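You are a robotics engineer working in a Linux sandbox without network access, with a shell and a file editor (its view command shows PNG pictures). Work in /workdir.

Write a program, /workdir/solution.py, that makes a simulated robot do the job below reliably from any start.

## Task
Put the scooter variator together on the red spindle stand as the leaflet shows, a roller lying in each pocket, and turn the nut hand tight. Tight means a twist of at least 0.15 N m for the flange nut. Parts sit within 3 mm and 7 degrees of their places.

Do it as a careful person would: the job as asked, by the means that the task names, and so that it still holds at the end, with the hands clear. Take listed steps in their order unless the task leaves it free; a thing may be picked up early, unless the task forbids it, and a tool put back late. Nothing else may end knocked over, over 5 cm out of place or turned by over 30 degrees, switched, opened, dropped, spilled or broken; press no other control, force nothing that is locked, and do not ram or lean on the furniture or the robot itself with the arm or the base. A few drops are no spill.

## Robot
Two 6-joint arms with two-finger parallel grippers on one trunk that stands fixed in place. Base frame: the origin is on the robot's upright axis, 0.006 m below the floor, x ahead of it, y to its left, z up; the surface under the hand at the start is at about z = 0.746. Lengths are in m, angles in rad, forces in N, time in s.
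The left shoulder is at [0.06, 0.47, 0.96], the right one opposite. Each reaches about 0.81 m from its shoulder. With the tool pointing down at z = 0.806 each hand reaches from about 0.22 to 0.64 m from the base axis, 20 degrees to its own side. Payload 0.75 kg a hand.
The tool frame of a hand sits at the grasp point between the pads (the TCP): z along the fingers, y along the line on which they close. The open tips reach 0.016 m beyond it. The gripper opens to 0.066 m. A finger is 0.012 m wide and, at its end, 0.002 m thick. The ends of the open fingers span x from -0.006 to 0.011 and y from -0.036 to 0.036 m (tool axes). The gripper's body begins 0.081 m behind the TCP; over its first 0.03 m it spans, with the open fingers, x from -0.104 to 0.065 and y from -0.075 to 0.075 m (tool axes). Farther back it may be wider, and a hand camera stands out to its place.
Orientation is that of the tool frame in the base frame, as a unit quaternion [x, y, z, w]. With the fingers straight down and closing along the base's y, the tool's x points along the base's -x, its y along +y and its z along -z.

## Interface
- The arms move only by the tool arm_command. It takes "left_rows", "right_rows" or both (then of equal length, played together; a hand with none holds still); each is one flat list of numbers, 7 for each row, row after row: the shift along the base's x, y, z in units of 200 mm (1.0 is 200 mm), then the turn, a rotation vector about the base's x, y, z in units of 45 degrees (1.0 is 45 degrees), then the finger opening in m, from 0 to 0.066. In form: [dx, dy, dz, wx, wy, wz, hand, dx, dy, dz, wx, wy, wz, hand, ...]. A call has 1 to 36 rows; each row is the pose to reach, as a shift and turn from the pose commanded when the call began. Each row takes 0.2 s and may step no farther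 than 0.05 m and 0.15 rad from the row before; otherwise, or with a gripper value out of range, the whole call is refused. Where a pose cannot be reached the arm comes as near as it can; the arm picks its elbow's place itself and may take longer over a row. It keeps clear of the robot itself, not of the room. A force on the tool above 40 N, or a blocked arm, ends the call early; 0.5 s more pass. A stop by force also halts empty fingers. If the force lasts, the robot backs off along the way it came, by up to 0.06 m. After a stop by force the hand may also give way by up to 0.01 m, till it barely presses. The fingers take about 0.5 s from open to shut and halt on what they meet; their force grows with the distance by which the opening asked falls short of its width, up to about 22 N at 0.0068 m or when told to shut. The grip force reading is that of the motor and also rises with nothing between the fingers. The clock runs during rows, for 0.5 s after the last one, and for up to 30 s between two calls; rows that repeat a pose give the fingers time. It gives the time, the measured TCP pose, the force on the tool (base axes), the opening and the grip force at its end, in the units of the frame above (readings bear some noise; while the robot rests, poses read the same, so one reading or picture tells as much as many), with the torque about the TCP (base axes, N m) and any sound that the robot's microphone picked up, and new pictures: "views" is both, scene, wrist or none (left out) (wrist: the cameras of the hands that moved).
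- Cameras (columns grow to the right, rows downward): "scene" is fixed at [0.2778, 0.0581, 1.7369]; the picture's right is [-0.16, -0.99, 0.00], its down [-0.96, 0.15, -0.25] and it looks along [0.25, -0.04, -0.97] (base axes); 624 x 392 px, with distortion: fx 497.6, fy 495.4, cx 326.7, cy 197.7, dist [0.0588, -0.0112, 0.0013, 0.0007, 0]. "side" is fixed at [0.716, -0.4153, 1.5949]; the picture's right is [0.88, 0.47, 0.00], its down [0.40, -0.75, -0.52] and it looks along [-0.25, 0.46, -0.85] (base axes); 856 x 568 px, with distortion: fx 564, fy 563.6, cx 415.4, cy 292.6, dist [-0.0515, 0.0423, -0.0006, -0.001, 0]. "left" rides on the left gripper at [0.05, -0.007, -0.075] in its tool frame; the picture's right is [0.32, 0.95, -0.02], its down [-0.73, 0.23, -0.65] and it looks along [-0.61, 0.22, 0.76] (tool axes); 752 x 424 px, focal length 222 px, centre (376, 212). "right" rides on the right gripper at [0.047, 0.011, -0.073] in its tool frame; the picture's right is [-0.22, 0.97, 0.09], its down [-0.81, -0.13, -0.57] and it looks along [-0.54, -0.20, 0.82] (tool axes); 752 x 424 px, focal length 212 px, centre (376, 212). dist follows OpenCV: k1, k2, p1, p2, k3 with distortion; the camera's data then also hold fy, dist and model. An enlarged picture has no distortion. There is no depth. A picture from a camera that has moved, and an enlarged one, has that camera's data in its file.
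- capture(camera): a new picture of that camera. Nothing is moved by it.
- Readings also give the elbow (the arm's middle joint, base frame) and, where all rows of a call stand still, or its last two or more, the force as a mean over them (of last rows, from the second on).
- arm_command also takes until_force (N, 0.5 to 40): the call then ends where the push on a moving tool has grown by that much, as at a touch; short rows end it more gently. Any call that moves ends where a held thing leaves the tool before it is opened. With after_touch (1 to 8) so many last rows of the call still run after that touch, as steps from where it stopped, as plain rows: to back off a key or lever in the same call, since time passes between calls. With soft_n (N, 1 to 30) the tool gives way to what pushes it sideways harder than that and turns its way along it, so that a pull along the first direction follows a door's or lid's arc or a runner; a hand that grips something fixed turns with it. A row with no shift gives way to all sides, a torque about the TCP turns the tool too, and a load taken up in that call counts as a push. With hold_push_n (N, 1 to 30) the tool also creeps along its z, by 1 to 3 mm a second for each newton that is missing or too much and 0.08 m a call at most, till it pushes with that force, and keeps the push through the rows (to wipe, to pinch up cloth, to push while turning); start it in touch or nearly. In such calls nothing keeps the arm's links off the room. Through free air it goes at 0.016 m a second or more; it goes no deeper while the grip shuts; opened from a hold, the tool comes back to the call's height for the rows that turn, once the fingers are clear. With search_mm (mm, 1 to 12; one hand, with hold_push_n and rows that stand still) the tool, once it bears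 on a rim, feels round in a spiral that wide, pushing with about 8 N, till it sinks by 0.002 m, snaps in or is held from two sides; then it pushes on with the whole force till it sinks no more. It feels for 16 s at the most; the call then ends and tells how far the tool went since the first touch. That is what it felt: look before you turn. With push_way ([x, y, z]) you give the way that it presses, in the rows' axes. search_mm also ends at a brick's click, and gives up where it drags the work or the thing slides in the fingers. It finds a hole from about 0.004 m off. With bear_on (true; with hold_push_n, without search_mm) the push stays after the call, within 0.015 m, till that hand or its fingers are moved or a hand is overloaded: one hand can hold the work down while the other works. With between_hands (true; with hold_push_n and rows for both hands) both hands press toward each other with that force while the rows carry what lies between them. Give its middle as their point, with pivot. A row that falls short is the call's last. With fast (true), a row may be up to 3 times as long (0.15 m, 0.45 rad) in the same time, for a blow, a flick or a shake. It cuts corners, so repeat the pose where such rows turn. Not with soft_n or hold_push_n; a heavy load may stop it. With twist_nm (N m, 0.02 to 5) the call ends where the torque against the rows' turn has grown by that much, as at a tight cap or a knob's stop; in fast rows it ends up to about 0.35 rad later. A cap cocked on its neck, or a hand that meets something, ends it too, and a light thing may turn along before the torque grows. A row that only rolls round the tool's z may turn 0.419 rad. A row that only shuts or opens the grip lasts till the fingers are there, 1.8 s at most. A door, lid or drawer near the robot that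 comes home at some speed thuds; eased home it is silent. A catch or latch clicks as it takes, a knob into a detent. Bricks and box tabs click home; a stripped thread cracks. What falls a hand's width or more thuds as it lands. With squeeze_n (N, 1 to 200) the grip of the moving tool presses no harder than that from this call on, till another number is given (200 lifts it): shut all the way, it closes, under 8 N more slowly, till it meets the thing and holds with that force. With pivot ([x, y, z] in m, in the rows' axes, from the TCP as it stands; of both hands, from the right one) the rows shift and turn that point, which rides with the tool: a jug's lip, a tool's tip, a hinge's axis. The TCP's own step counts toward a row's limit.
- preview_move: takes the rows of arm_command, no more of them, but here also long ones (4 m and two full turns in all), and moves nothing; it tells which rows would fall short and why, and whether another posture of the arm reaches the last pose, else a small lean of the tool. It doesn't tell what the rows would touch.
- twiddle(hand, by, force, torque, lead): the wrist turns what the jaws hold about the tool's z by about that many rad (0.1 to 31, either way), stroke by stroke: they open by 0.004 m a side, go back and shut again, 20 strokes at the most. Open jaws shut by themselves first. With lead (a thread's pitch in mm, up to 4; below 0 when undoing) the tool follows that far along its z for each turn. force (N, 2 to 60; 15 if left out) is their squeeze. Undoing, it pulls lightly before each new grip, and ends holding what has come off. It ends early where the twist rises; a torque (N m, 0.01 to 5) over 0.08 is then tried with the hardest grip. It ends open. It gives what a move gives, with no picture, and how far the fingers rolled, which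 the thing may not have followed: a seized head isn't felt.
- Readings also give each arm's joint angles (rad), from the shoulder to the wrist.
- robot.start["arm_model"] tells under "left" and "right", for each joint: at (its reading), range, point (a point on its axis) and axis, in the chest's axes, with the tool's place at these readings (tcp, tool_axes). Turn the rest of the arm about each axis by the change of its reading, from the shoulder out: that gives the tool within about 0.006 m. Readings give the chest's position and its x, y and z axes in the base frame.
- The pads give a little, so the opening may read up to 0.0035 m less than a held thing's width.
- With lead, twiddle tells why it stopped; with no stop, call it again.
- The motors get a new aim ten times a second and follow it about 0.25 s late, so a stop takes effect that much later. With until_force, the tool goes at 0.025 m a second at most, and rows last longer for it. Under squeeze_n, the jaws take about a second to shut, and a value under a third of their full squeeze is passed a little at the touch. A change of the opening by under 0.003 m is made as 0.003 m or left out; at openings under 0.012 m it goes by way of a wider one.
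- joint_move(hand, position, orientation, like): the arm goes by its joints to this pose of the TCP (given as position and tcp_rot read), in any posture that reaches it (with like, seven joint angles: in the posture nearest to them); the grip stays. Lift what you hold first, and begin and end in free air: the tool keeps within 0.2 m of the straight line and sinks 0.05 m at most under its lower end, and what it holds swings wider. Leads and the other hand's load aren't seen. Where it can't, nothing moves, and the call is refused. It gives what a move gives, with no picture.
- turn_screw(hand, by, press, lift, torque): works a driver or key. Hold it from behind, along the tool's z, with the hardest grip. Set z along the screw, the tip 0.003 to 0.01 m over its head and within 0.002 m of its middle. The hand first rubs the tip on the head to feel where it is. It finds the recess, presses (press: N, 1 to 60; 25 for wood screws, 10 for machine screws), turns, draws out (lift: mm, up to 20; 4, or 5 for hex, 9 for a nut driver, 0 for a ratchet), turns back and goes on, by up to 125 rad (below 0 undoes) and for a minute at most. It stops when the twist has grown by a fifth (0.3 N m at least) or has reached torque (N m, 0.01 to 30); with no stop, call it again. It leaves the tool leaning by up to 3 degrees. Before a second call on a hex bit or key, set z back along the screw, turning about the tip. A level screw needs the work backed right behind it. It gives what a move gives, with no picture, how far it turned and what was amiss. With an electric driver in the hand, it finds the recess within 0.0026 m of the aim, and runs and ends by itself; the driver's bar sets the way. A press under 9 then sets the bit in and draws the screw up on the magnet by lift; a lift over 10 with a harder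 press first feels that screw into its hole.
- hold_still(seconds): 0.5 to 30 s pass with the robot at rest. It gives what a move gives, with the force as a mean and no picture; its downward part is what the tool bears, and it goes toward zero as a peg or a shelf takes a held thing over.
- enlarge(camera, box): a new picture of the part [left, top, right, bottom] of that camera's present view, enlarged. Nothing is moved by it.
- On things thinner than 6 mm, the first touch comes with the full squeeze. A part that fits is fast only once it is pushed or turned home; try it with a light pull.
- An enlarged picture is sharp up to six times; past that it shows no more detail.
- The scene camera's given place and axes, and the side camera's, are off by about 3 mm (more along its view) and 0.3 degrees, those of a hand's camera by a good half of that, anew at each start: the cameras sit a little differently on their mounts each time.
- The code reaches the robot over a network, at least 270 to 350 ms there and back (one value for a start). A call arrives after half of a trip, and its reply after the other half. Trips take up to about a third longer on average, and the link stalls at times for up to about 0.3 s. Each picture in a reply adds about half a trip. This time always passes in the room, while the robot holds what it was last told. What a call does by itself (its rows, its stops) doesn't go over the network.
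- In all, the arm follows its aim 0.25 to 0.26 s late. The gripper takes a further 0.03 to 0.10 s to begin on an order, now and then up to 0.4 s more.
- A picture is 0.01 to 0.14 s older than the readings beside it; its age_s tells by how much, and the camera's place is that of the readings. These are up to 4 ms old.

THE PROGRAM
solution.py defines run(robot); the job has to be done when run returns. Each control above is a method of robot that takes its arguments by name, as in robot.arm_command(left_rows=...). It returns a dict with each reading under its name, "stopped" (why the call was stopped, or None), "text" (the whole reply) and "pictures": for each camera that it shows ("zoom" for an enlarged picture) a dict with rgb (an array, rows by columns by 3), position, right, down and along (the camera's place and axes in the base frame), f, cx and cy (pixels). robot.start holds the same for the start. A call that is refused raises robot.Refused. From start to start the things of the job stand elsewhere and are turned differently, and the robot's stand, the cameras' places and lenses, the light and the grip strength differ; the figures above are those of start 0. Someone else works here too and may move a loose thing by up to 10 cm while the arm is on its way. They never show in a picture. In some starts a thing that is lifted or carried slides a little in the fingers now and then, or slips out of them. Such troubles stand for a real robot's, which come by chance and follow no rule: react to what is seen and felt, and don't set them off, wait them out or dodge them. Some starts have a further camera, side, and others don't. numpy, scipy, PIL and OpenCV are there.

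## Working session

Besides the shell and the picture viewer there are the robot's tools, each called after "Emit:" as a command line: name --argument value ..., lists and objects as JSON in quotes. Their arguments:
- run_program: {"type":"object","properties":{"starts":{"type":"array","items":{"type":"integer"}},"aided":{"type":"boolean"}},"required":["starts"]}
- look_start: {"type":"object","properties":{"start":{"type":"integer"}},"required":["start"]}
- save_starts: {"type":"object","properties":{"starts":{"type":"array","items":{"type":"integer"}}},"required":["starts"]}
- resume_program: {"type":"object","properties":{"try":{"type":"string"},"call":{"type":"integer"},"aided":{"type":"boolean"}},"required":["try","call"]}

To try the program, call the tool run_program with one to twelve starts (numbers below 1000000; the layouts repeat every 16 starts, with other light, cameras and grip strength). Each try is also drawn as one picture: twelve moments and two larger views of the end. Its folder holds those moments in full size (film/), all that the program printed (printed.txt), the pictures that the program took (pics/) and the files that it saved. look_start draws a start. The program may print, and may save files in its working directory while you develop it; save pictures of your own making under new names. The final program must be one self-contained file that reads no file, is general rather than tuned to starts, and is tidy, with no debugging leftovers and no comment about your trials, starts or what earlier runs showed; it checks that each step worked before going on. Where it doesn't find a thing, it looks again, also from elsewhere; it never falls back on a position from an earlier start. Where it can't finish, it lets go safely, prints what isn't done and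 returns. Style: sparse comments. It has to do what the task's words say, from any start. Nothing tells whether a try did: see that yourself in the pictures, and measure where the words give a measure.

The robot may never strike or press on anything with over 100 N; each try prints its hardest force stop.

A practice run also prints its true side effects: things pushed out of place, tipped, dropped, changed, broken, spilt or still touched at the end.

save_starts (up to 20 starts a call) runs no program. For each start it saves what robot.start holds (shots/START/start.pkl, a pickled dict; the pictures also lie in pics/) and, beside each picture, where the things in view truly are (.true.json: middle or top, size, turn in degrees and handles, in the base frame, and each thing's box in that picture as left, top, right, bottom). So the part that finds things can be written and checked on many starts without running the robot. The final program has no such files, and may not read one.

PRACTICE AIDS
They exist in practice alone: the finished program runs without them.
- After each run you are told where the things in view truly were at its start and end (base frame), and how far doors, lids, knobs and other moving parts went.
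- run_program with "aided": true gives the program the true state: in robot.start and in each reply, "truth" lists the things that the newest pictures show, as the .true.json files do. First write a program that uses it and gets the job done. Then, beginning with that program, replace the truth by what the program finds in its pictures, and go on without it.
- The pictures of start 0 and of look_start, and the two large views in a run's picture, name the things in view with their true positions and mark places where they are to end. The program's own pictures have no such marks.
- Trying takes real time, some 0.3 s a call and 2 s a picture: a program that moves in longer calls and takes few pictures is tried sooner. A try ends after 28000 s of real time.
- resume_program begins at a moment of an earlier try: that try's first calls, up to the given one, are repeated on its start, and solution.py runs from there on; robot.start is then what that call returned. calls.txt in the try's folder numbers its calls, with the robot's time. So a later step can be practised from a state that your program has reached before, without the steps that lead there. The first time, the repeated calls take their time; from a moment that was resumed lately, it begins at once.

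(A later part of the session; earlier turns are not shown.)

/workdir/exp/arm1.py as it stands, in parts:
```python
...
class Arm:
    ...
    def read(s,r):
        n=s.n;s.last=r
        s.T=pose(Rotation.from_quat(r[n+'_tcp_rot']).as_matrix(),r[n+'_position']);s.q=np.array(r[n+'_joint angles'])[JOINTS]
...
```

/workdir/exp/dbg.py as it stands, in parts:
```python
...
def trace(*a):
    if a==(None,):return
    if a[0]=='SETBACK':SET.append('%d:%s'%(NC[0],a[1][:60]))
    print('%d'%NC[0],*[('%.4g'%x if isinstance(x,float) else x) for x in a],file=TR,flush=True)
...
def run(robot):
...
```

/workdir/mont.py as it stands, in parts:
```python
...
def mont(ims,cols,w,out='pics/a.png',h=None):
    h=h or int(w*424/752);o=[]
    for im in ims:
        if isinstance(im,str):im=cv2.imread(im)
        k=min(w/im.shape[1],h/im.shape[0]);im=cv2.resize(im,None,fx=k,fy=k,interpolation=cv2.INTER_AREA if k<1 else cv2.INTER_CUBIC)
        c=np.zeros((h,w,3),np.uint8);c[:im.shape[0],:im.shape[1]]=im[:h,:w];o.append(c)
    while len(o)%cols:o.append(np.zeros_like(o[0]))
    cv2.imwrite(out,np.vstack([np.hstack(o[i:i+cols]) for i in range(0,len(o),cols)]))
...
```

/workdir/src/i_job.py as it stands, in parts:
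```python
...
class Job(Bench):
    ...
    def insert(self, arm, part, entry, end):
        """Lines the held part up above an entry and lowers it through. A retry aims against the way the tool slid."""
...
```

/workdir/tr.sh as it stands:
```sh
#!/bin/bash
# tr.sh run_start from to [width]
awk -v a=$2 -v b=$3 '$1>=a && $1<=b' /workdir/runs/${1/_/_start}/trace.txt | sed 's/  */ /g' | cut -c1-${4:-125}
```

```bash
cd /workdir && ./tr.sh 036_170 675 1040 170
```

```text
675 locate spacer 0.85 0.63 217 [302.5 4.4 810.5] d [-0.3 -0.2 -0.2] [0.1 0.1 0. ]
675 RESULT spacer 0.8488 0.635 [-0.3 -0.2 -0.2] 0.1094 0.05431
675 ===== nut 1.455
678 recognise nut 0.88 0.80 286 [650.9 164.1 748. ] 0.1403
678 locate nut 0.26 0.18 289 [651.1 167. 746.6] d [-1.7 -9. 1.4] [-1. -0.8 -2.2]
678 cheapest nut 1.818
678 grasp nut 24 [ 0.5 1.1 0.8 -0.1 0.9 0.2] False 0
681 locate nut 0.84 0.72 280 [651.5 163.9 747.6] d [ 0.6 -0.2 -0.4] [ 0.2 0.1 -0. ]
681 cheapest nut 1.818
681 grasp nut 24 [ 0.5 1.1 0.8 -0.1 0.9 0.2] False 0
692 shut 17.6 18.18 26 [ 1.1 -0.3 2.5] [-12.2, 7.0, 7.3]
694 locate nut 0.77 0.58 195 [653.4 166.1 764.6] d [ 7.7 -0.7 -0.8] [ 0.3 -0.3 -0.5]
694 hold change [-6.7 1.5 3.7] [-0.1 -0.2 0.5]
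694 cheapest table 0.0206
694 set down 23.35 [ 0.8 0.4 2.2 0.9 0.3 -1.4] [0. 0. 1.] [316.8 150. 739.8] 0
699 press 4.632 [-1.8 2. 1.5 9.9 10.8 -0.2] [-3.1, 3.5, 3.5] 0.0176
700 press 0 [-1.4 1.6 -0.6 8.4 8.7 4.7] [-1.5, 2.8, 8.0] 0.0176
706 recognise nut 0.82 0.75 271 [316. 153.5 739.3] 0.09676
706 locate nut 0.81 0.74 270 [316. 153.5 739.3] d [-0.8 3.5 -0.5] [-0.2 -0. 0.2]
706 cheapest nut 0.02519
706 grasp nut 0.004452 [ 0.9 0.6 1.9 0. 0.8 -0.5] True 0
709 locate nut 0.81 0.73 289 [315.9 153.5 739.2] d [-0.2 0.1 -0.2] [-0.1 0. -0. ]
709 cheapest nut 0.02776
709 grasp nut 0.04599 [ 0.9 0.6 1.9 0. 0.8 -0.5] True 0
712 shut 22.8 18.18 25.7 [-0.1 0.2 -0.4] [-4.0, 3.1, 3.7]
712 SETBACK the grip missed the nut
718 locate group 0.81 0.75 1279 [302.8 4.5 740.3] d [ 0. -0. 0.] [ 0.1 -0.2 -0. ]
718 locate nut 0.00 0.00 0 [302.8 4.5 819.4] d [ 0. 0. -4.8] [ 0. 0. -30.]
721 seen nut 1.591 [317.7 155.2 744.8] 0.1603 [] False
721 ===== nut 1.591
724 recognise nut 0.85 0.75 268 [317.7 154.4 739.3] 0.1224
724 locate nut 0.84 0.75 268 [317.7 154.4 739.3] d [-0. -0.7 -0. ] [-0. -0.1 0. ]
724 cheapest nut 0.04524
724 grasp nut 0.1031 [0.9 0.6 1.9 0. 0.8 0.8] True 0
727 locate nut 0.83 0.79 288 [317.3 154.4 739. ] d [-0.4 -0. -0.3] [ 0.2 -0.1 0.1]
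727 cheapest nut 0.04658
727 grasp nut 0.1245 [0.9 0.6 1.9 0. 0.8 0.8] True 0
730 shut 17.6 18.18 26.5 [-0.2 0.4 1.2] [-3.4, 2.9, 8.2]
732 locate nut 0.84 0.80 214 [318.2 156.3 762.4] d [ 0.5 2.1 -0.3] [-0. -0.2 0.1]
732 hold change [-0.4 2.1 0.3] [ 0. -0.2 -0.1]
737 locate nut 0.82 0.73 214 [301.6 4.7 847.6] d [-0. 0. -0.] [ 0.1 0.1 -0. ]
737 hold change [-0. 0. 0.] [-0.1 -0.1 0. ]
738 locate group 0.78 0.65 910 [302.3 4.4 739.9] d [-0.5 -0.2 -0.4] [ 0.3 0. -0.5]
739 entry 13.3 [0.3 0.1 0.4 0.7 0.5 3.4] [-0.4, -1.0, 3.1]
740 press 1.314 [-0.1 -0.2 0.8 2.2 1.9 3.4] [-0.3, 2.0, 3.2] 0.0176
743 stroke 6.515 0.06942 [-2.6, 5.0, 8.3]
747 locate nut 0.88 0.82 250 [301.9 4.4 825.3] d [-0.5 0.6 0. ] [ 0.1 0.1 -23.2]
750 shut 23.2 18.18 26 [ 1.7 -0.3 -1.3] [4.5, -8.6, 0.3]
750 SETBACK the grip missed the nut
756 locate group 0.76 0.70 1294 [302.6 4.4 740.3] d [0.7 0. 0.4] [ 0.2 -0.1 0.5]
756 locate nut 0.84 0.79 264 [302.8 3.6 824.7] d [ 0.2 -0.8 0.5] [ -0.7 -0.4 -21.8]
757 locate nut 0.81 0.73 279 [302.5 4. 825.8] d [-0.1 -0.4 6.4] [ 0. -0. 0.9]
757 RESULT nut 0.8054 0.727 [-0.1 -0.4 6.4] 0.04113 9.078
757 ===== nut 1.2
759 recognise nut 0.81 0.71 261 [302.6 3.8 825.8] 0.1852
759 locate nut 0.81 0.75 262 [302.5 3.8 825.8] d [ 0. -0.2 -0. ] [-0. 0.3 -0.1]
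759 cheapest nut 0.04676
759 grasp nut 0.07322 [1.1 0.7 1.2 0. 1.3 0.7] True 0
762 locate nut 0.86 0.81 273 [302.5 4.2 825.2] d [-0. 0.4 -0.5] [ 0. -0.2 0.1]
762 cheapest nut 0.04429
762 grasp nut 0.03849 [1.1 0.7 1.2 0. 1.3 0.7] True 0
766 shut 22.8 18.18 26.4 [-1.2 -1.4 -0.5] [-1.8, 4.0, 1.8]
766 SETBACK the grip missed the nut
772 locate group 0.76 0.69 1289 [302.3 4.4 740.1] d [-0.3 -0. -0.2] [ 0.3 -0.1 -0. ]
772 locate nut 0.82 0.75 265 [302.4 3.6 824.9] d [ 0.1 -0.9 0.9] [ -0.5 -0.1 -21.7]
773 locate nut 0.78 0.70 277 [302.2 3.9 825.7] d [-0.1 -0.6 6.4] [-0. 0. 0.5]
773 RESULT nut 0.7832 0.7015 [-0.1 -0.6 6.4] 0.02831 8.866
773 ===== nut 1.2
775 recognise nut 0.81 0.73 254 [302.5 4.1 825.3] 0.08564
775 locate nut 0.80 0.71 255 [302.6 4.1 825.3] d [ 0.4 0.2 -0.4] [-0. -0.2 -0.1]
775 cheapest nut 0.07515
775 grasp nut 0.05214 [ 1.1 0.7 1.2 0. 1.3 -1.4] True 0
778 locate nut 0.87 0.80 275 [302.3 3.9 825.8] d [-0.3 -0.2 0.6] [-0. 0.2 0.1]
778 cheapest nut 0.07556
778 grasp nut 0.06741 [ 1.1 0.7 1.2 0. 1.3 -1.4] True 0
781 shut 17.6 18.18 26.1 [-1.4 0.7 0.9] [0.2, -0.5, 10.5]
783 stroke 6.534 0.1184 [-2.4, 6.2, 14.4]
787 locate nut 0.85 0.75 252 [301.9 4.1 825.1] d [-0.8 -1.6 -0.4] [ 0.2 0.1 -21.4]
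793 shut 22.8 18.18 26.3 [1.5 0.9 0.2] [0.5, -0.8, -0.5]
793 SETBACK the grip missed the nut
799 locate group 0.76 0.69 1291 [302.8 4.5 740.3] d [0.9 0.4 0.2] [ 0.2 -0. -0. ]
799 locate nut 0.82 0.75 267 [302.9 3.7 824.9] d [ 0.1 -0.8 0.6] [ -0.3 0. -19.8]
800 locate nut 0.79 0.70 272 [302.7 4. 825.7] d [-0.1 -0.5 6.3] [0. 0. 0.6]
800 RESULT nut 0.7883 0.7028 [-0.1 -0.5 6.3] 0.0396 10.77
800 ===== nut 1.2
802 recognise nut 0.83 0.77 256 [302.8 3.7 825.6] 0.1055
802 locate nut 0.82 0.76 255 [302.8 3.7 825.6] d [ 0.2 -0.3 -0.2] [-0.2 -0.1 0. ]
802 cheapest nut 0.07311
802 grasp nut 0.08784 [ 1.1 0.7 1.2 0. 1.3 -1.4] True 0
805 locate nut 0.84 0.78 274 [302.5 4.1 825.4] d [-0.3 0.4 -0.1] [0.1 0.1 0. ]
805 cheapest nut 0.07337
805 grasp nut 0.1009 [ 1.1 0.7 1.2 0. 1.3 -1.4] True 0
809 shut 22.8 18.18 25.9 [-1.2 0.7 -0.1] [-2.2, 3.2, 2.2]
809 SETBACK the grip missed the nut
815 locate group 0.77 0.73 1283 [302.7 3.7 740.2] d [-0. -0.8 -0.1] [ 0.1 -0.1 0. ]
815 locate nut 0.83 0.75 263 [302.9 3. 824.7] d [ 0.1 -0.7 0.6] [ -0.8 -0.1 -21.7]
816 locate nut 0.80 0.74 265 [302.6 3.4 825.6] d [-0.1 -0.3 6.2] [-0.1 0.1 0.8]
816 RESULT nut 0.8 0.7351 [-0.1 -0.3 6.2] 0.08976 9.121
816 ===== nut 1.2
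818 recognise nut 0.82 0.77 255 [302.9 3.4 825.7] 0.1022
818 locate nut 0.82 0.75 255 [302.9 3.4 825.7] d [ 0.2 -0. 0.1] [-0.1 -0. -0. ]
818 cheapest nut 0.3069
818 grasp nut 0.01781 [ 1.1 0.7 1.2 0. 1.3 -0.4] True 0
821 locate nut 0.82 0.77 273 [302.6 3.8 825.5] d [-0.3 0.4 -0.2] [0.1 0.1 0. ]
821 cheapest nut 0.306
821 grasp nut 0.1171 [ 1.1 0.7 1.2 0. 1.3 -0.4] True 0
825 shut 22.8 18.18 26.4 [-1.5 -0.7 -0.9] [-1.9, 2.9, 3.4]
825 SETBACK the grip missed the nut
831 locate group 0.77 0.70 1276 [303. 4. 740.3] d [0.3 0.3 0.1] [ 0.2 -0.1 -0. ]
831 locate nut 0.84 0.78 265 [303. 3.5 825.1] d [ 0. -0.5 0.9] [ -0.3 -0.1 -19.8]
832 locate nut 0.80 0.70 267 [302.9 3.7 825.7] d [-0.1 -0.4 6.2] [-0. 0.1 0.5]
832 RESULT nut 0.7955 0.7041 [-0.1 -0.4 6.2] 0.05957 10.71
832 ===== nut 1.2
834 recognise nut 0.82 0.76 260 [302.9 3.4 825.6] 0.197
834 locate nut 0.82 0.74 261 [302.9 3.4 825.5] d [ 0. -0.2 -0.2] [ 0.1 0.3 -0.1]
834 cheapest nut 0.3481
834 grasp nut 0.02497 [1.1 0.7 1.2 0. 1.3 0.7] True 0
837 locate nut 0.84 0.81 272 [302.6 4.1 825.7] d [-0.3 0.7 0.1] [-0.1 -0.2 0.1]
837 cheapest nut 0.3453
837 grasp nut 0.005162 [1.1 0.7 1.2 0. 1.3 0.7] True 0
841 shut 22.8 18.18 25.8 [-1.5 -1.2 -0.8] [-3.0, 4.7, 3.5]
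841 SETBACK the grip missed the nut
847 locate group 0.76 0.71 1287 [302.9 4.2 740.2] d [-0.1 0.2 -0.1] [ 0.2 -0.1 0. ]
847 locate nut 0.83 0.77 264 [302.9 3.4 824.6] d [ 0.1 -0.8 0.5] [ -0.6 -0.3 -22.2]
848 locate nut 0.80 0.73 270 [302.6 3.8 825.6] d [-0.2 -0.4 6.3] [-0. 0. 0.7]
848 RESULT nut 0.8007 0.7263 [-0.2 -0.4 6.3] 0.02947 8.448
848 ===== nut 1.2
850 recognise nut 0.81 0.70 255 [302.7 3.6 825.3] 0.06712
850 locate nut 0.82 0.72 254 [302.7 3.6 825.3] d [ 0.1 -0.2 -0.3] [-0.1 -0.1 -0.1]
850 cheapest nut 0.3756
850 grasp nut 0.06552 [ 1.1 0.7 1.2 0. 1.3 -1.4] True 0
853 locate nut 0.87 0.81 274 [302.5 3.9 825.5] d [-0.2 0.3 0.1] [0.1 0.2 0. ]
853 cheapest nut 0.3769
853 grasp nut 0.1233 [ 1.1 0.7 1.2 0. 1.3 -1.4] True 0
862 shut 17.6 18.18 26.3 [-1. 0.8 1.5] [-4.7, 10.4, 8.9]
864 stroke 6.567 0.09247 [-2.7, 4.5, 16.0]
868 locate nut 0.86 0.80 251 [302.2 4.2 825.1] d [-1. -1.3 -0.5] [ 0.2 -0. 37. ]
876 shut 17.6 18.18 25.5 [ 1.8 -0. 1.9] [4.4, -6.4, -0.2]
879 stroke 7.335 0.05851 [-1.9, 1.1, 15.9]
883 locate nut 0.89 0.83 251 [302. 4.2 824. ] d [-1.6 -0.7 -2.3] [ 0.1 0. -17.4]
885 shut 17.6 18.18 26.2 [1.8 0.3 1.7] [4.6, -7.7, 0.7]
888 stroke 5.359 0.08069 [-2.0, 3.1, 6.8]
892 locate nut 0.87 0.81 251 [302. 4.2 823. ] d [-0.6 -1.4 -1.5] [ 0.1 -0. -22.9]
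894 shut 17.6 18.18 25.7 [1.7 0.2 1.4] [2.5, -5.0, -2.2]
897 stroke 3.425 0.06128 [1.3, -3.9, 9.2]
901 locate nut 0.88 0.84 251 [302.1 4.2 821.9] d [-0.2 -1.1 -0.7] [ 0.1 0. -22.5]
904 shut 22.8 18.18 26.4 [ 1.5 0.1 -0.5] [0.5, 0.1, -0.3]
904 SETBACK the grip missed the nut
910 locate group 0.77 0.72 1292 [302.4 3.8 740. ] d [ 0.3 -0.4 -0.1] [-0.1 0.1 -0. ]
910 locate nut 0.86 0.80 264 [302.8 3.6 821.8] d [ 0.4 -0.2 -2.2] [ -0.2 -0. -21.4]
911 locate nut 0.86 0.79 265 [302.6 3.8 822.3] d [ 0.2 -0.1 3.1] [-0. 0. 0.2]
911 RESULT nut 0.8606 0.7898 [ 0.2 -0.1 3.1] 0.04493 8.821
911 ===== nut 1.2
913 recognise nut 0.87 0.78 251 [302.9 3.5 822.5] 0.05841
913 locate nut 0.87 0.78 251 [302.9 3.5 822.5] d [ 0.3 -0.3 0.2] [-0. -0.1 -0. ]
913 cheapest nut 0.3756
913 grasp nut 0.0572 [ 1.1 0.7 1.2 0. 1.3 -1.4] True 0
916 locate nut 0.88 0.80 274 [302.5 4. 822.1] d [-0.4 0.5 -0.4] [0.1 0.1 0.3]
916 cheapest nut 0.3756
916 grasp nut 0.04813 [ 1.1 0.7 1.2 0. 1.3 -1.4] True 0
924 shut 22.8 18.18 25.7 [-1.2 0.5 -1.4] [0.2, -1.7, 0.9]
924 SETBACK the grip missed the nut
930 locate group 0.77 0.74 1287 [302.5 3.6 740.1] d [ 0.1 -0.3 0.1] [-0.1 0.1 0. ]
930 locate nut 0.84 0.80 263 [302.9 3.3 821.8] d [ 0.4 -0.3 -2.3] [ -0.4 -0.1 -19.2]
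931 locate nut 0.86 0.81 264 [302.8 3.5 822.3] d [ 0.2 -0.1 3.1] [-0.1 0.1 0.6]
931 RESULT nut 0.8601 0.8121 [ 0.2 -0.1 3.1] 0.07784 11.31
931 ===== nut 1.2
933 recognise nut 0.85 0.77 252 [303.1 3.5 822.7] 0.04993
933 locate nut 0.83 0.73 254 [303.1 3.5 822.7] d [ 0.4 -0. 0.4] [-0. -0. 0.]
933 cheapest nut 0.6135
933 grasp nut 0.02221 [ 1.1 0.7 1.2 0. 1.3 -0.4] True 0
936 locate nut 0.85 0.75 274 [302.8 3.7 822.2] d [-0.3 0.2 -0.5] [ 0.1 0.1 -0.1]
936 cheapest nut 0.6135
936 grasp nut 0.1188 [ 1.1 0.7 1.2 0. 1.3 -0.4] True 0
947 shut 22.8 18.18 25.9 [-1.8 -0.7 -0.4] [-6.2, 10.2, 0.6]
947 SETBACK the grip missed the nut
953 locate group 0.78 0.74 1293 [302.6 3.7 740.1] d [ 0. 0.1 -0.1] [-0.1 0.1 -0. ]
953 locate nut 0.88 0.79 260 [303. 3.4 821.5] d [ 0.4 -0.3 -2.5] [ -0.4 -0.2 -20.7]
954 locate nut 0.86 0.81 272 [302.8 3.6 822.3] d [ 0.2 -0. 3.1] [-0. 0. 0.5]
954 RESULT nut 0.8607 0.8055 [ 0.2 -0. 3.1] 0.01685 9.811
954 ===== nut 1.2
956 recognise nut 0.82 0.76 254 [303. 3.3 822.5] 0.1298
956 locate nut 0.83 0.76 253 [303. 3.3 822.5] d [ 0.2 -0.3 0.2] [ 0.1 0.2 -0.1]
956 cheapest nut 0.6502
956 grasp nut 0.04999 [1.1 0.7 1.2 0. 1.3 0.7] True 0
959 locate nut 0.89 0.81 271 [302.7 3.7 822.3] d [-0.3 0.4 -0.2] [-0. -0.1 0.1]
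959 cheapest nut 0.6483
959 grasp nut 0.03695 [1.1 0.7 1.2 0. 1.3 0.7] True 0
964 shut 17.6 18.18 26.5 [-0.3 -1.5 1.3] [-0.7, 0.1, -0.5]
966 stroke 3.158 0.05855 [-3.8, 8.8, 8.8]
970 locate nut 0.86 0.78 244 [302.2 3.9 821.4] d [-0.7 -0.4 -0.9] [ 0.1 -0. -22.8]
973 shut 22.8 18.18 25.6 [ 1.7 0.7 -0.9] [1.9, -1.1, 0.4]
973 SETBACK the grip missed the nut
979 locate group 0.78 0.75 1288 [302.6 3.8 740.1] d [ 0.3 -0.1 0.1] [-0. 0.1 -0.1]
979 locate nut 0.86 0.79 262 [303. 3.4 821. ] d [ 0.4 -0.4 -3. ] [ -0.3 -0.2 -21.9]
980 locate nut 0.85 0.76 264 [302.9 3.6 821.7] d [ 0.3 -0.1 2.5] [-0. 0. 0.6]
980 RESULT nut 0.8543 0.7555 [ 0.3 -0.1 2.5] 0.05016 8.71
980 ===== nut 1.2
982 recognise nut 0.84 0.74 253 [302.9 3.8 821.6] 0.05138
982 locate nut 0.83 0.73 254 [302.9 3.8 821.6] d [ 0. 0.2 -0.2] [ 0. -0.1 0. ]
982 cheapest nut 0.648
982 grasp nut 0.01534 [1.1 0.7 1.2 0. 1.3 0.6] True 0
985 locate nut 0.89 0.83 271 [302.7 3.8 821.5] d [-0.1 0. -0. ] [ 0. 0. -0.]
985 cheapest nut 0.6471
985 grasp nut 0.01115 [1.1 0.7 1.2 0. 1.3 0.6] True 0
990 shut 23.2 18.18 25.7 [-2. -1.2 -1.3] [-1.1, 1.9, -1.0]
990 SETBACK the grip missed the nut
996 locate group 0.77 0.73 1289 [302.6 3.8 740. ] d [-0. 0.1 -0.1] [0. 0. 0.]
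996 locate nut 0.87 0.80 263 [302.9 3.4 821. ] d [ 0.4 -0.4 -3. ] [ -0.1 -0.2 -25.9]
997 locate nut 0.86 0.79 265 [302.8 3.6 821.6] d [ 0.2 -0.2 2.5] [-0.1 -0. 0.4]
997 RESULT nut 0.8555 0.7926 [ 0.2 -0.2 2.5] 0.05237 4.511
997 ===== nut 1.2
999 recognise nut 0.84 0.78 252 [302.8 3.5 822. ] 0.02063
999 locate nut 0.86 0.79 250 [302.8 3.5 821.9] d [ 0. -0.1 0.3] [ 0.1 -0. -0. ]
999 cheapest nut 0.6657
999 grasp nut 0.01666 [ 1.1 0.7 1.2 0. 1.3 -1.5] True 0
1002 locate nut 0.86 0.79 273 [302.5 3.6 821.5] d [-0.3 0.1 -0.4] [0.1 0.1 0. ]
1002 cheapest nut 0.667
1002 grasp nut 0.1825 [ 1.1 0.7 1.2 0. 1.3 -1.5] True 0
1006 shut 22.8 18.18 26.5 [-1.4 0.7 -1.6] [0.2, 1.0, 6.0]
1006 SETBACK the grip missed the nut
1012 locate group 0.77 0.74 1285 [302.6 3.7 740.1] d [ 0.1 -0.2 0.1] [ 0. 0.1 -0. ]
1012 locate nut 0.85 0.76 265 [302.9 3.3 821.3] d [ 0.3 -0.3 -2.8] [ -0.1 0.2 -25.2]
1013 locate nut 0.87 0.81 261 [302.9 3.4 821.7] d [ 0.2 -0.2 2.5] [-0. 0. 0.5]
1013 RESULT nut 0.8732 0.8101 [ 0.2 -0.2 2.5] 0.04102 5.351
1013 ===== nut 1.2
1015 recognise nut 0.85 0.78 252 [303. 3.2 822. ] 0.008359
1015 locate nut 0.84 0.76 252 [303. 3.2 822. ] d [ 0.1 -0.2 0.2] [ 0.1 -0. -0.1]
1015 cheapest nut 0.8727
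1015 grasp nut 0.008242 [ 1.1 0.7 1.2 0. 1.3 -0.5] True 0
1018 locate nut 0.84 0.76 273 [302.8 3.6 821.6] d [-0.1 0.4 -0.3] [0. 0.1 0.2]
1018 cheapest nut 0.8756
1018 grasp nut 0.06689 [ 1.1 0.7 1.2 0. 1.3 -0.5] True 0
1021 shut 17.6 18.18 25.7 [-1.8 -0.6 1.4] [-4.5, 9.1, 4.5]
1023 stroke 2.272 0.05935 [-4.4, 6.6, 10.2]
1027 locate nut 0.85 0.76 252 [302.5 3.6 820.8] d [ 0.4 -0.9 -0.6] [ 0.1 0. -21.6]
1032 shut 22.8 18.18 25.7 [ 1.3 0.3 -0.1] [4.5, -8.9, -0.4]
1032 SETBACK the grip missed the nut
```

```bash
cd /workdir && ./tr.sh 036_176 730 900 170 | grep -v locate
```

```text
731 cheapest stand 0.1169
731 drag 0.01221 12 [ 96.2 -28.2 0. ]
736 haul [ 2.3 -2.4 -0. ] [ 0.7 0.9 -0.5] lag [27.5 -2.8 14. ] pull [ 4.8 -1.4 5. ] [-18.6, 22.9, 4.5] 24.2
737 haul [ 19. -10.7 0.4] [-0.6 -0. 0.2] lag [40.2 8.6 18.8] pull [ 6.5 -1.8 5. ] [-18.6, 14.6, -2.8] 24.2
738 haul [ 47.1 -15.1 0.7] [-1. -0.3 0.9] lag [41.8 13.3 20.9] pull [ 7.2 -1.6 5. ] [-18.7, 13.7, -4.7] 24.2
739 haul [ 76.9 -20.8 0.9] [-1.2 -0.6 1.4] lag [41.4 14. 21.9] pull [ 6.9 -1.4 5. ] [-21.0, 17.5, -3.7] 24.2
740 haul [101.5 -27.1 1. ] [-0.9 -0.3 1.1] lag [39.4 14. 22.8] pull [ 6.5 -1.4 4.9] [-24.0, 20.2, -3.7] 24.2
749 toll 0.718 0.632
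751 cheapest stand 0.293
751 drag 0.03116 30 [59.6 -6.9 0. ]
756 haul [ 3.5 -3.2 -0.3] [ 0.3 0.6 -0.3] lag [26.6 5.3 18. ] pull [ 5. -0.6 5. ] [-21.2, 20.1, 3.9] 23.9
757 haul [13.8 -7.6 0. ] [-0.4 0.2 -0.1] lag [44.4 18.4 23.6] pull [ 6.7 -0.5 5. ] [-21.8, 14.6, -3.1] 23.9
758 haul [38.4 -4.9 0.6] [-0.8 -0.7 1.5] lag [47.9 25.2 26.8] pull [ 7.9 -0.2 5. ] [-19.7, 9.6, -6.3] 23.9
759 haul [69.7 -0.4 1.1] [-0.9 -0.9 2. ] lag [45.8 25.3 28.8] pull [ 7.9 -0.2 5. ] [-25.1, 15.2, -5.4] 23.9
768 toll 0.632 0.553
770 cheapest stand 0.2704
770 drag 0.03481 27 [ 5.1 24.3 0. ]
775 haul [-1.3 1.5 0.2] [-1.1 -0.5 -0.9] lag [21. 17.7 22.4] pull [1. 4.9 5. ] [16.3, -28.2, -5.2] 24.5
776 haul [-3.8 7.9 0.6] [-0.6 -0.1 -0.9] lag [40.6 34.9 28.9] pull [1.5 6.7 5. ] [10.1, -28.8, -5.4] 24.5
777 haul [ 2.5 22.2 1. ] [-0.2 0.4 0.4] lag [52.1 44.4 32.5] pull [2.2 8. 5. ] [7.5, -28.6, -6.4] 24.2
786 toll 0.520 0.501
788 cheapest stand 0.5221
788 drag 0.2341 33 [ 3.5 -19.5 0. ]
793 haul [ 4.8 -6.8 -0.3] [ 0.6 -0. 0.3] lag [-10.8 -25. 22.6] pull [ 0.9 -4.9 5. ] [-15.5, 25.7, 2.0] 24.2
794 haul [ 8.9 -19.4 0.3] [-0.6 -0.3 -0.5] lag [-27.2 -37.1 29.4] pull [ 0.8 -5.9 5. ] [-9.1, 24.8, -4.4] 24.2
803 toll 0.690 0.577
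805 cheapest stand 0.2917
805 drag 0.003712 33 [ 1.5 23.6 0. ]
810 haul [-2.1 2.7 0.4] [-0.7 -0.4 -0.7] lag [19.9 17.9 23.2] pull [0.3 5. 5. ] [15.9, -27.7, -6.0] 24.2
811 haul [-5.3 14.4 0.7] [-0.1 0.1 -0. ] lag [38.9 30.9 29.6] pull [0.6 6.7 5. ] [7.6, -24.8, -5.1] 24.2
812 haul [-4.1 19.4 1. ] [-0.1 0.5 -0.1] lag [52.1 46.3 32.5] pull [1.2 7.4 5. ] [7.8, -29.0, -7.5] 24.2
821 toll 0.602 0.551
823 cheapest stand 1.045
823 drag 0.7569 33 [ 15.9 -17.3 0. ]
828 haul [ 11.9 -14.4 -0.2] [ 0.2 -0.1 0.7] lag [ 9.8 -7.9 27. ] pull [ 3.4 -3.7 5. ] [-21.6, 20.6, 0.4] 24.2
837 toll 0.615 0.541
839 cheapest stand 0.8944
839 drag 0.6064 33 [-9.7 17.4 0. ]
844 haul [-9.3 12.5 0.2] [-0.3 -0.1 0.4] lag [12.9 7.2 31.5] pull [-2.4 4.4 5. ] [17.0, -26.3, -9.0] 24.2
853 toll 0.450 0.497
855 cheapest stand 0.3254
855 drag 0.03738 33 [55.4 14. 0. ]
860 haul [ 0.3 -0.2 -0.1] [ 0.4 0.6 -0.7] lag [27.3 10.5 18.5] pull [4.8 1.2 5. ] [-24.6, 18.2, 3.8] 24.2
861 haul [ 6.6 -2.3 0.1] [ 0. 0.5 -0.6] lag [45.8 28.7 23.4] pull [6.8 1.7 5. ] [-26.2, 14.0, 0.0] 24.2
862 haul [29.3 9. 0.9] [-0.8 -0.4 1.5] lag [47.2 34.8 26.2] pull [8.2 2.4 5. ] [-21.6, 7.2, -4.0] 23.9
863 haul [55.1 21.4 1.1] [-0.7 -0.6 2.6] lag [47.1 37.1 28.6] pull [8.2 2.3 5. ] [-20.9, 5.7, -4.8] 23.9
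868 SETBACK the stand does not slide to where it should
```

```bash
cd /workdir && cat src/c_parts.py | sed -n 1,127p && ./tr.sh 036_170 0 40 170 && python3 -c "import glob,mont;mont.mont(sorted(glob.glob('runs/036_*/plan*.png')),10,150,h=150)"; for d in runs/036_*; do echo -n "${d##*start}: $(ls $d/plan*.png | wc -l)  "; done
```

```text
# ---------------------------------------------------------------- the parts (drawing sizes, mm)

NOMINAL_SCALE = 0.96
MIRROR = np.diag([1.0, -1, 1])


def spindle_shape(scale):
    s = Shape(scale, 3)
    s.lathe([(0, 17.3), (18, 17.3), (18, 25), (7, 25), (7, 79.8), (5.9, 80.3), (5.9, 94.1), (5, 96), (0, 96)],
            smooth=(5,))
    return s


def stand_shape(scale):
    s = spindle_shape(scale)
    s.box((-62.5, 62.5), (-62.5, 62.5), (4.4, 15.8))
    for k in range(4):
        for z in (4.4, 15.8):
            s.line([(62.5, -58, z), (62.5, 58, z)], rot(EZ * k * 90 * DEG))
    return s


def bush_shape(scale, outer, inner, height, outer_bevel, inner_bevel):
    s = Shape(scale, 1.3)
    a, b = outer_bevel, inner_bevel
    s.lathe([(inner + b, 0), (outer - a, 0), (outer, a), (outer, height - a), (outer - a, height),
             (inner + b, height), (inner, height - b), (inner, b)])
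    return s


def sheave_shape(scale):
    """One of its ribs stands on the x axis."""
    s = Shape(scale, 2.5)
    s.lathe([(12.1, 0), (16.2, 0), (54, 10.1), (54, 13.2), (50.9, 13.2), (50.9, 34), (47.3, 34), (47.3, 13),
             (16.2, 13), (16.21, 32), (12.1, 32)], smooth=(7, 8))
    for k in range(6):
        R = rot(EZ * (30 + 60 * k) * DEG)
        for half in (R, R @ MIRROR):
            for y in (7.43, 10.57):
                s.line([(20, y, 25), (44, y, 25)], half)
            s.box((15, 46), (7.43, 10.57), (11, 25), half)
        s.line([(46.9, -6, 27), (46.9, 6, 27)], R)
    s.spacing = 1.5
    for k in range(3):
        R = rot(EZ * 120 * k * DEG)
        for y in (-1.55, 1.55):
            s.line([(38.95, y, 24), (38.95, y, 46), (47.9, y, 46), (47.9, y, 34)], R)
        s.box((38.95, 47.9), (-1.55, 1.55), (11, 46), R)
    return s


def roller_shape(scale):
    s = Shape(scale, 1.0)
    s.lathe([(2.15, -7), (6.8, -7), (8.4, -7), (9, -6.4), (9, 6.4), (8.4, 7), (6.8, 7), (2.15, 7)])
    return s


def plate_shape(scale):
    """One of its notches lies on the x axis."""
    def beside_notch(P):
        a, r = wrap(np.arctan2(P[:, 1], P[:, 0]), 120 * DEG), np.hypot(P[:, 0], P[:, 1])
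        return (np.abs(r * np.sin(a)) > 6.55) | (r * np.cos(a) < 33.75)

    s = Shape(scale, 1.8)
    s.lathe([(7.08, 0), (44.5, 0), (44.5, 2.5), (13, 2.5), (13, 15.5), (12.5, 16), (7.08, 16)], keep=beside_notch)
    for k in range(3):
        for z in (0, 2.5):
            s.line([(44, -6.44, z), (33.85, -6.44, z), (33.85, 6.44, z), (44, 6.44, z)], rot(EZ * 120 * k * DEG))
    return s


def piece_shape(scale):
    """Its slot opens along x."""
    s = Shape(scale, 0.8)
    for half in (np.eye(3), MIRROR):
        s.line([(-6, 0, 16), (-6, 9.5, 16), (5, 9.5, 16), (5, 1.8, 16), (-1.95, 1.8, 16), (-1.95, 0, 16)], half)
        for x in (-6, 5):
            s.line([(x, 9.5, 16), (x, 9.5, 8), (x, 6, 8), (x, 6, 1)], half)
        s.line([(-6, 9.5, 8), (5, 9.5, 8)], half)
        s.line([(5, 1.8, 16), (5, 1.8, 1)], half)
        s.line([(-5, 0, 0), (-5, 5, 0), (4, 5, 0), (4, 2.8, 0)], half)
        s.box((-6, 5), (1.8, 9.5), (8, 16), half)
        s.box((-6, 5), (1.8, 6), (1, 16), half)
    s.box((-6, -1.95), (-6, 6), (1, 16))
    return s


def nut_shape(scale):
    """One of its flats faces along x."""
    s = Shape(scale, 1.0)
    s.lathe([(6.32, 0), (12.5, 0), (12.5, 1.45), (9.3, 1.45), (9.2, 11.5), (6.32, 11.5)], smooth=(3, 4))
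    for k in range(6):
        R = rot(EZ * 60 * k * DEG)
        s.line([(9.53, -5.5, 11.5), (9.53, 5.5, 11.5), (9.53, 5.5, 1.5), (9.53, -5.5, 1.5)], R)
        s.box((6.6, 9.53), (-5.5, 5.5), (0, 11.5), R)
    return s


def part_shapes(scale):
    return {'stand': stand_shape(scale), 'spindle': spindle_shape(scale),
            'boss': bush_shape(scale, 12, 7.15, 35, 1, 1), 'sheave': sheave_shape(scale),
            'roller': roller_shape(scale), 'plate': plate_shape(scale), 'piece': piece_shape(scale),
            'spacer': bush_shape(scale, 13, 7.11, 9, 0.42, 0.82), 'nut': nut_shape(scale)}


COUNTS = {'boss': 1, 'sheave': 1, 'roller': 6, 'plate': 1, 'piece': 3, 'spacer': 1, 'nut': 1}   # in the leaflet's order
LARGE = ('sheave', 'plate')
ROUND = ('boss', 'roller', 'spacer')
# Height of each seat on the stand, and the heights above it at which the part has to enter something.
LEVEL = {'boss': 25, 'sheave': 25, 'roller': 47, 'plate': 57.7, 'piece': 52.2, 'spacer': 73.7, 'nut': 82.7}
ENTRIES = {'boss': [71], 'sheave': [71, 35], 'roller': [12], 'plate': [38.3, 22.3], 'piece': [19.3, 8],
           'spacer': [22.3, 6.3], 'nut': [13.3]}
# Where the fingertips pinch a part, how wide it is there and how far (degrees) the fingers may lean as it goes in.
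PINCH = {'boss': (0, 0, 27), 'sheave': (0, 0, 27), 'roller': (0, 0, 0), 'plate': (0, 0, 10), 'piece': (-0.5, 0, 11.5),
         'spacer': (0, 0, 5), 'nut': (0, 0, 6)}
WIDTH = {'boss': 24, 'sheave': 32.4, 'roller': 14, 'plate': 26, 'piece': 19, 'spacer': 26, 'nut': 19}
LEAN = {'boss': 42, 'sheave': 20, 'roller': 20, 'plate': 38, 'piece': 15, 'spacer': 30, 'nut': 3}
# The part's own directions that can point up at rest, the one for fitting first, and its distinct turns about that.
RESTS = {'boss': [EZ, EX], 'sheave': [EZ], 'roller': [EX, EZ], 'plate': [EZ], 'spacer': [EZ, EX],
         'piece': [EZ, EX, -EX, EY, -EY, -EZ], 'nut': [EZ, unit(np.array([1, 0, -0.28])), -EZ]}
SPINS = {'boss': [0], 'sheave': range(0, 120, 8), 'roller': [0], 'plate': range(0, 120, 12),
         'piece': range(0, 360, 15), 'spacer': [0], 'nut': range(0, 60, 15)}
# How far (degrees) a part may lean when it is let go on the table.
ROCK = {'boss': 12, 'sheave': 0, 'roller': 12, 'plate': 0, 'piece': 12, 'spacer': 24, 'nut': 30}
PITCH = 1.25 * MM
11 locate group 0.74 0.55 468 [535.4 34.5 728.6] d [-1.7 0.6 6.6] [ 3.6 0.8 48. ]
13 locate stand 0.81 0.67 453 [536.4 33.7 729.7] d [ 1. -0.8 1.1] [2.8 2.3 0.1]
13 cal 1.836 0.9594 [551.9 15.7 740.4]
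17 toll 0.328 0.411
20 locate stand 0.84 0.71 413 [553.4 16.3 740.7] d [1.5 0.5 0.3] [ 0.1 -0.2 0.1]
20 cal 2.925 0.9564 [555. 18.3 737.3]
20 cheapest stand 0.3432
20 drag 0.05518 33 [-235. -18.3 0. ]
27 haul [-2.6 3.3 -0.1] [-0.6 -0.6 0.9] lag [-17.5 -17.8 15.7] pull [-5. -0.4 0. ] [25.2, -15.4, -3.4] 13.2
28 haul [-12.8 6.9 -0.6] [ 0.1 -0.3 0.7] lag [-33.7 -35.1 18. ] pull [-6.8 -0.8 0. ] [17.1, -3.8, 0.2] 13.2
29 haul [-28.7 6.4 -1.6] [ 0.7 0.1 -0.6] lag [-45.2 -46.8 19.5] pull [-7.9 -1.5 0. ] [20.0, -3.6, 0.2] 13.6
30 haul [-45.7 3.9 -3.6] [ 0.8 0. -1. ] lag [-56.9 -52.8 21.3] pull [-8.6 -2.3 0.1] [20.8, -0.8, -0.2] 13.6
31 haul [-71.6 -3.9 -3.4] [ 0.8 0.3 -2. ] lag [-60.4 -50.8 20.8] pull [-9.2 -2.9 0.2] [23.4, -2.2, -0.1] 13.6
32 haul [-106.2 -11.4 -3.3] [ 0.7 0.5 -2.3] lag [-55.8 -42.5 20.2] pull [-9.1 -3. 0.4] [20.6, -4.5, -1.1] 13.6
33 haul [-145.6 -16.6 -3.2] [ 0.6 0.4 -2.6] lag [-44.5 -32.3 19.8] pull [-8.3 -2.7 0.5] [19.0, -7.3, -1.9] 10.4
34 haul [-178.4 -14.1 -3.1] [ 0.7 0.4 -2.1] lag [-41.2 -29.3 19.4] pull [-7.1 -2.2 0.6] [19.6, -6.5, -2.9] 10
35 haul [-206.2 -15. -3.2] [ 0.7 0.2 -1.5] lag [-41.4 -26.3 19.4] pull [-6.5 -2.2 0.8] [16.2, -4.6, -3.3] 9.6
36 haul [-232.1 -16.8 -3. ] [ 0.4 0.3 -1.1] lag [-41.3 -23.8 19.1] pull [-6.3 -2.2 0.9] [16.7, -3.3, -0.4] 8.8
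168: 10  169: 4  170: 1  171: 2  172: 2  173: 4  174: 4  175: 6  176: 10  177: 2  178: 4  179: 3  
```

View /workdir/pics/a.png

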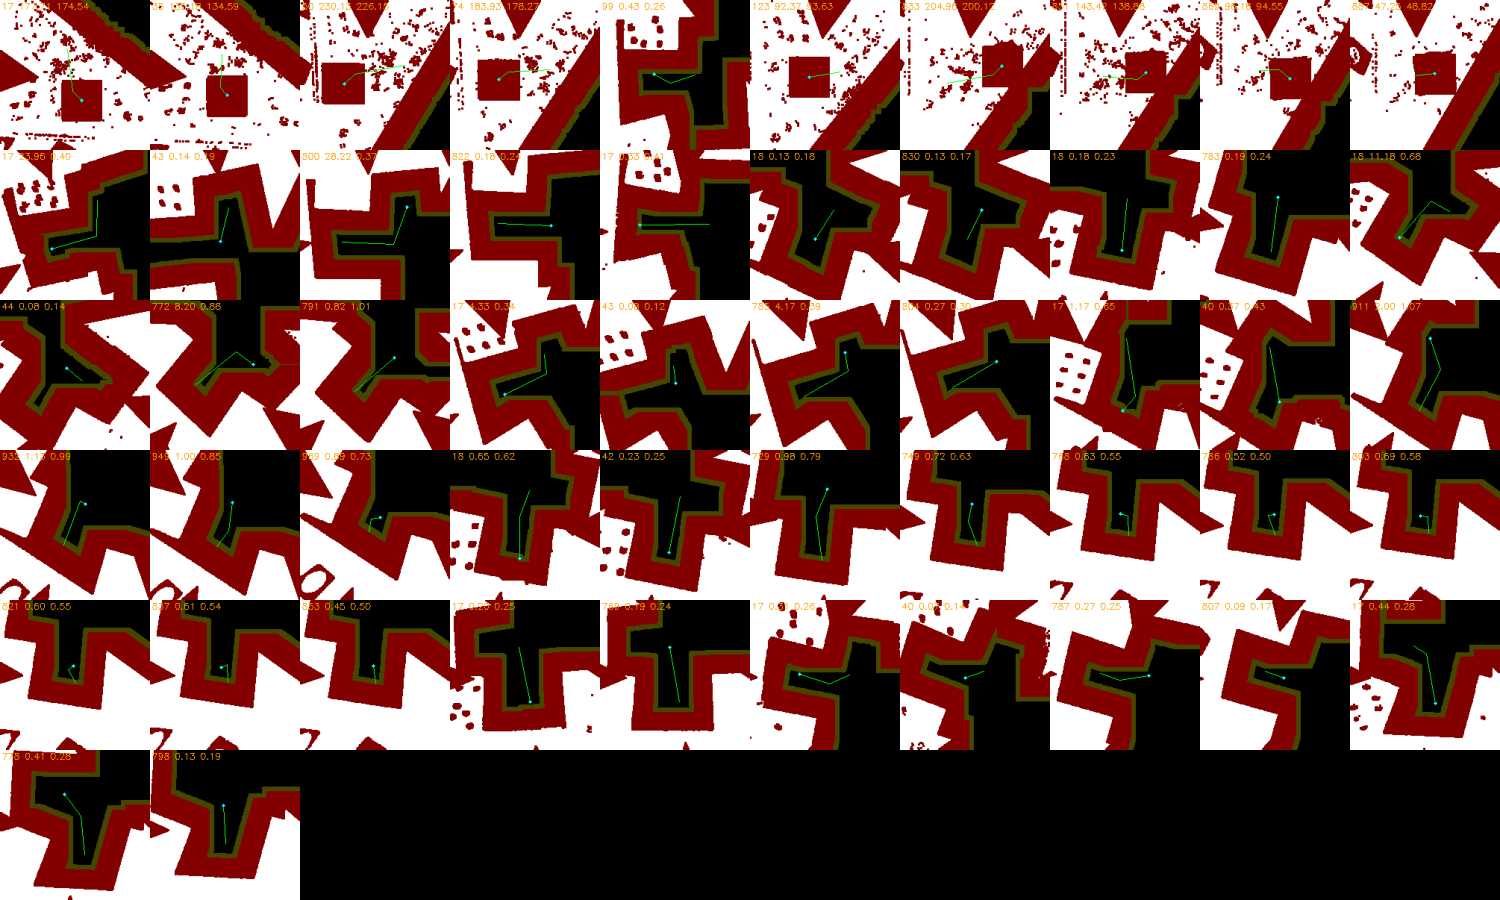

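```bash
cd /workdir && cat picof.py mont.py; cat > /tmp/mat.py <<'E'
import glob,re,subprocess,numpy as np,cv2,sys
sys.path.insert(0,'/workdir')
fs=[]
for d in sorted(glob.glob('/workdir/runs/036_*')):
    p=sorted(glob.glob(d+'/plan*.png'))[0];c=int(p[-8:-4])
    f=subprocess.run(['python3','picof.py','036_'+d.split('start')[1],str(c)],capture_output=True,text=True).stdout.split()
    fs+=f
print(fs)
import mont;mont.mont(fs,4,370,h=210)
E
python3 /tmp/mat.py
python3 - <<'E'
import glob,re,numpy as np
for d in sorted(glob.glob('/workdir/runs/02[2-5]_*')+glob.glob('/workdir/runs/036_*')):
    try:L=open(d+'/trace.txt').read()
    except: continue
    if '===== nut' not in L: continue
    L=L[L.index('===== nut'):]
    out=[]
    for m in re.finditer(r'shut ([\d.]+) ([\d.]+) [\d.]+ \[([^\]]*)\]',L):
        o,w=float(m[1]),float(m[2]);z=float(m[3].split()[2])
        if w<20:out.append('%+.1f%s'%(z,'' if abs(o-w)<1.5 else '(%.0f)'%o))
    print(d[14:].replace('_start',' '),' '.join(out))
E
```

```text
import sys,glob
# picof.py run_start call... -> picture files of these enlarge calls
d='runs/'+sys.argv[1].replace('_','_start')
calls=[l.split() for l in open(d+'/calls.txt')]
z=sorted(glob.glob(d+'/pics/*_zoom.png'),key=lambda f:int(f.split('/')[-1].split('_')[0]))
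e=[int(c[0]) for c in calls if c[-1]=='enlarge']
m=dict(zip(e[::-1],z[::-1]))
print(*[m[int(c)] for c in sys.argv[2:] if int(c) in m])
import cv2,numpy as np,sys
def mont(ims,cols,w,out='pics/a.png',h=None):
    h=h or int(w*424/752);o=[]
    for im in ims:
        if isinstance(im,str):im=cv2.imread(im)
        k=min(w/im.shape[1],h/im.shape[0]);im=cv2.resize(im,None,fx=k,fy=k,interpolation=cv2.INTER_AREA if k<1 else cv2.INTER_CUBIC)
        c=np.zeros((h,w,3),np.uint8);c[:im.shape[0],:im.shape[1]]=im[:h,:w];o.append(c)
    while len(o)%cols:o.append(np.zeros_like(o[0]))
    cv2.imwrite(out,np.vstack([np.hstack(o[i:i+cols]) for i in range(0,len(o),cols)]))
if __name__=='__main__':mont(sys.argv[3:],int(sys.argv[1]),int(sys.argv[2]))
['runs/036_start168/pics/021_zoom.png', 'runs/036_start169/pics/021_zoom.png', 'runs/036_start170/pics/021_zoom.png', 'runs/036_start171/pics/023_zoom.png', 'runs/036_start172/pics/023_zoom.png', 'runs/036_start173/pics/023_zoom.png', 'runs/036_start174/pics/021_zoom.png', 'runs/036_start175/pics/021_zoom.png', 'runs/036_start176/pics/023_zoom.png', 'runs/036_start177/pics/021_zoom.png', 'runs/036_start178/pics/021_zoom.png', 'runs/036_start179/pics/021_zoom.png']
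022 120 -0.3
022 126 +1.2 +1.1 +0.3 -0.1 -1.3 +0.3 +0.2
022 127 -0.7 +0.7 -0.5 -0.1 +1.0 +1.0 +0.3
022 128 +0.1 +2.2 -0.7 -0.0 +0.8 +1.0 -1.0
022 129 +0.0 -0.5 -0.4 -0.6 +0.7 +0.1 +1.2
022 130 +0.3 -0.5 +1.1 +0.2 -0.9 +0.2 -0.8 -1.1 -0.3 +0.6
022 131 -0.5 +0.4 +0.2 -1.1 -0.1 -0.1 +0.4 -0.7
022 132 +0.6 +0.3 +0.4 +0.4 +0.1 +0.1 +0.3
022 133 +0.4 -0.6 +1.3 -0.5 -0.4 +0.5 -0.6
022 134 +0.2 +0.7 -0.8 +0.4 +0.3 +0.2 +0.8 +0.4 -0.3
022 135 +0.8 -0.2 -1.0 +0.9 +1.3 +0.1 +0.4
022 138 +0.9 +0.3 +0.0 -1.0 -0.3 -0.4 +0.3 -0.4 +0.8
023 120 -0.3 +0.1 +0.7 +0.3 -0.3 +0.3 +0.1 -0.3
023 137 +0.4 -0.0 -1.6 -0.3 -0.2 +0.8 -0.6
023 139 -0.5 +0.1 +0.1 +1.3 +0.7 +1.0 -0.7 +1.2 +1.4
023 140 +0.3 -0.2 -0.6 +0.4 -0.2 -0.6 -0.4
023 141 -0.3 +0.7 -0.3 -0.8 +1.0 +0.9 +0.8 -0.0 -0.3 +0.8
023 142 +1.0 -0.2 +0.8 -1.5 -0.4 -1.2 +0.7
023 2056 -1.3 +0.0 -0.5 -0.9 -1.2 +0.7 -0.7 -0.9
023 3002 -0.0 +0.7 +0.3 -0.1 +0.5 -0.4 -0.3 -1.3 -0.7
023 4005 +0.6 +0.4 +0.4 +0.2 +0.2 +0.7 +0.1
023 5003 +2.7 +0.6 -0.8 -0.6 -0.1 -0.2 +0.9 -1.2 -0.5
023 6007 +0.2 -0.1 +0.5 -0.9 +1.4 +0.5 -1.3
025 144 +3.4 +0.2 -0.0 -0.5 +0.4 +0.8 -0.5
025 145 +0.5 -0.3 +0.2 +0.3 +0.6 +0.3 -0.2
025 146 +2.6 +0.1 +0.3 +0.7 -0.7 -0.7 +0.1 +0.3 +0.8 -0.1
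025 147 -1.2 -0.0 -0.6 -0.8 +0.5 +0.9 +1.9 +0.5
025 148 +0.5 -0.7 +0.1 +0.6 +0.0 +0.5 -0.6
025 149 -0.7 +0.9 +0.8 +0.0 -1.5 +0.9 -1.1
025 150 +0.7 -0.8 -0.3 +0.7 -1.5 -1.0 -0.8 -0.6 +0.4
025 151 +0.3 -1.3 -0.4 +0.7 +0.9 -0.3 +0.2
025 152 +0.4 -0.7 +0.4 -0.9 -0.2 +0.4 -0.8 -0.5
025 153 +0.5 +2.3 -0.2 +0.4 -0.3 +0.1 -0.8
025 158 -0.1 +1.4 -0.2 +1.7 -0.4 -0.2 -0.1
025 159 +0.5 -0.1 -0.3 -0.9 -0.3 -1.1 -0.5
036 168 -0.2 -0.1 +0.0 -0.7 -0.9 +0.8 -1.0 -0.5
036 169 +0.3 +0.3 +1.2 +0.5 -0.7 +0.4
036 170 +2.5 -0.4(23) +1.2 -1.3(23) -0.5(23) +0.9 +0.2(23) -0.1(23) -0.9(23) -0.8(23) +1.5 +1.9 +1.7 +1.4 -0.5(23) -1.4(23) -0.4(23) +1.3 -0.9(23) -1.3(23) -1.6(23) +1.4 -0.1(23)
036 171 +0.8 -0.2 +1.6 -0.3 -0.3 -1.3 -0.9 -0.6 +0.6
036 172 -0.2 -0.5 +1.6 +1.1 -0.0 -0.3 -0.7
036 173 +1.1 +0.8 -0.7 +0.5 -0.5 -0.6 -1.3 -0.3 +0.7 +0.4
036 174 -1.8 +0.9 +0.0 +0.2 -0.4 -0.0 +0.5
036 175 +0.1 -0.0 -0.3 +0.5 -0.7 -0.7 +0.7
036 176 +0.8 -2.2 +0.5 +0.4 +0.4 +0.9 -1.4
036 177 -1.2 -0.1 -0.1 +0.1 -0.6 -2.2 +0.2
036 178 +1.0 -0.4 +0.7 +0.8 -0.2 -0.7 -0.1 -0.5 -0.9 -1.3
036 179 -0.5 -0.8 -0.3 +0.5 -0.4 -1.2 +2.0 +0.0
```

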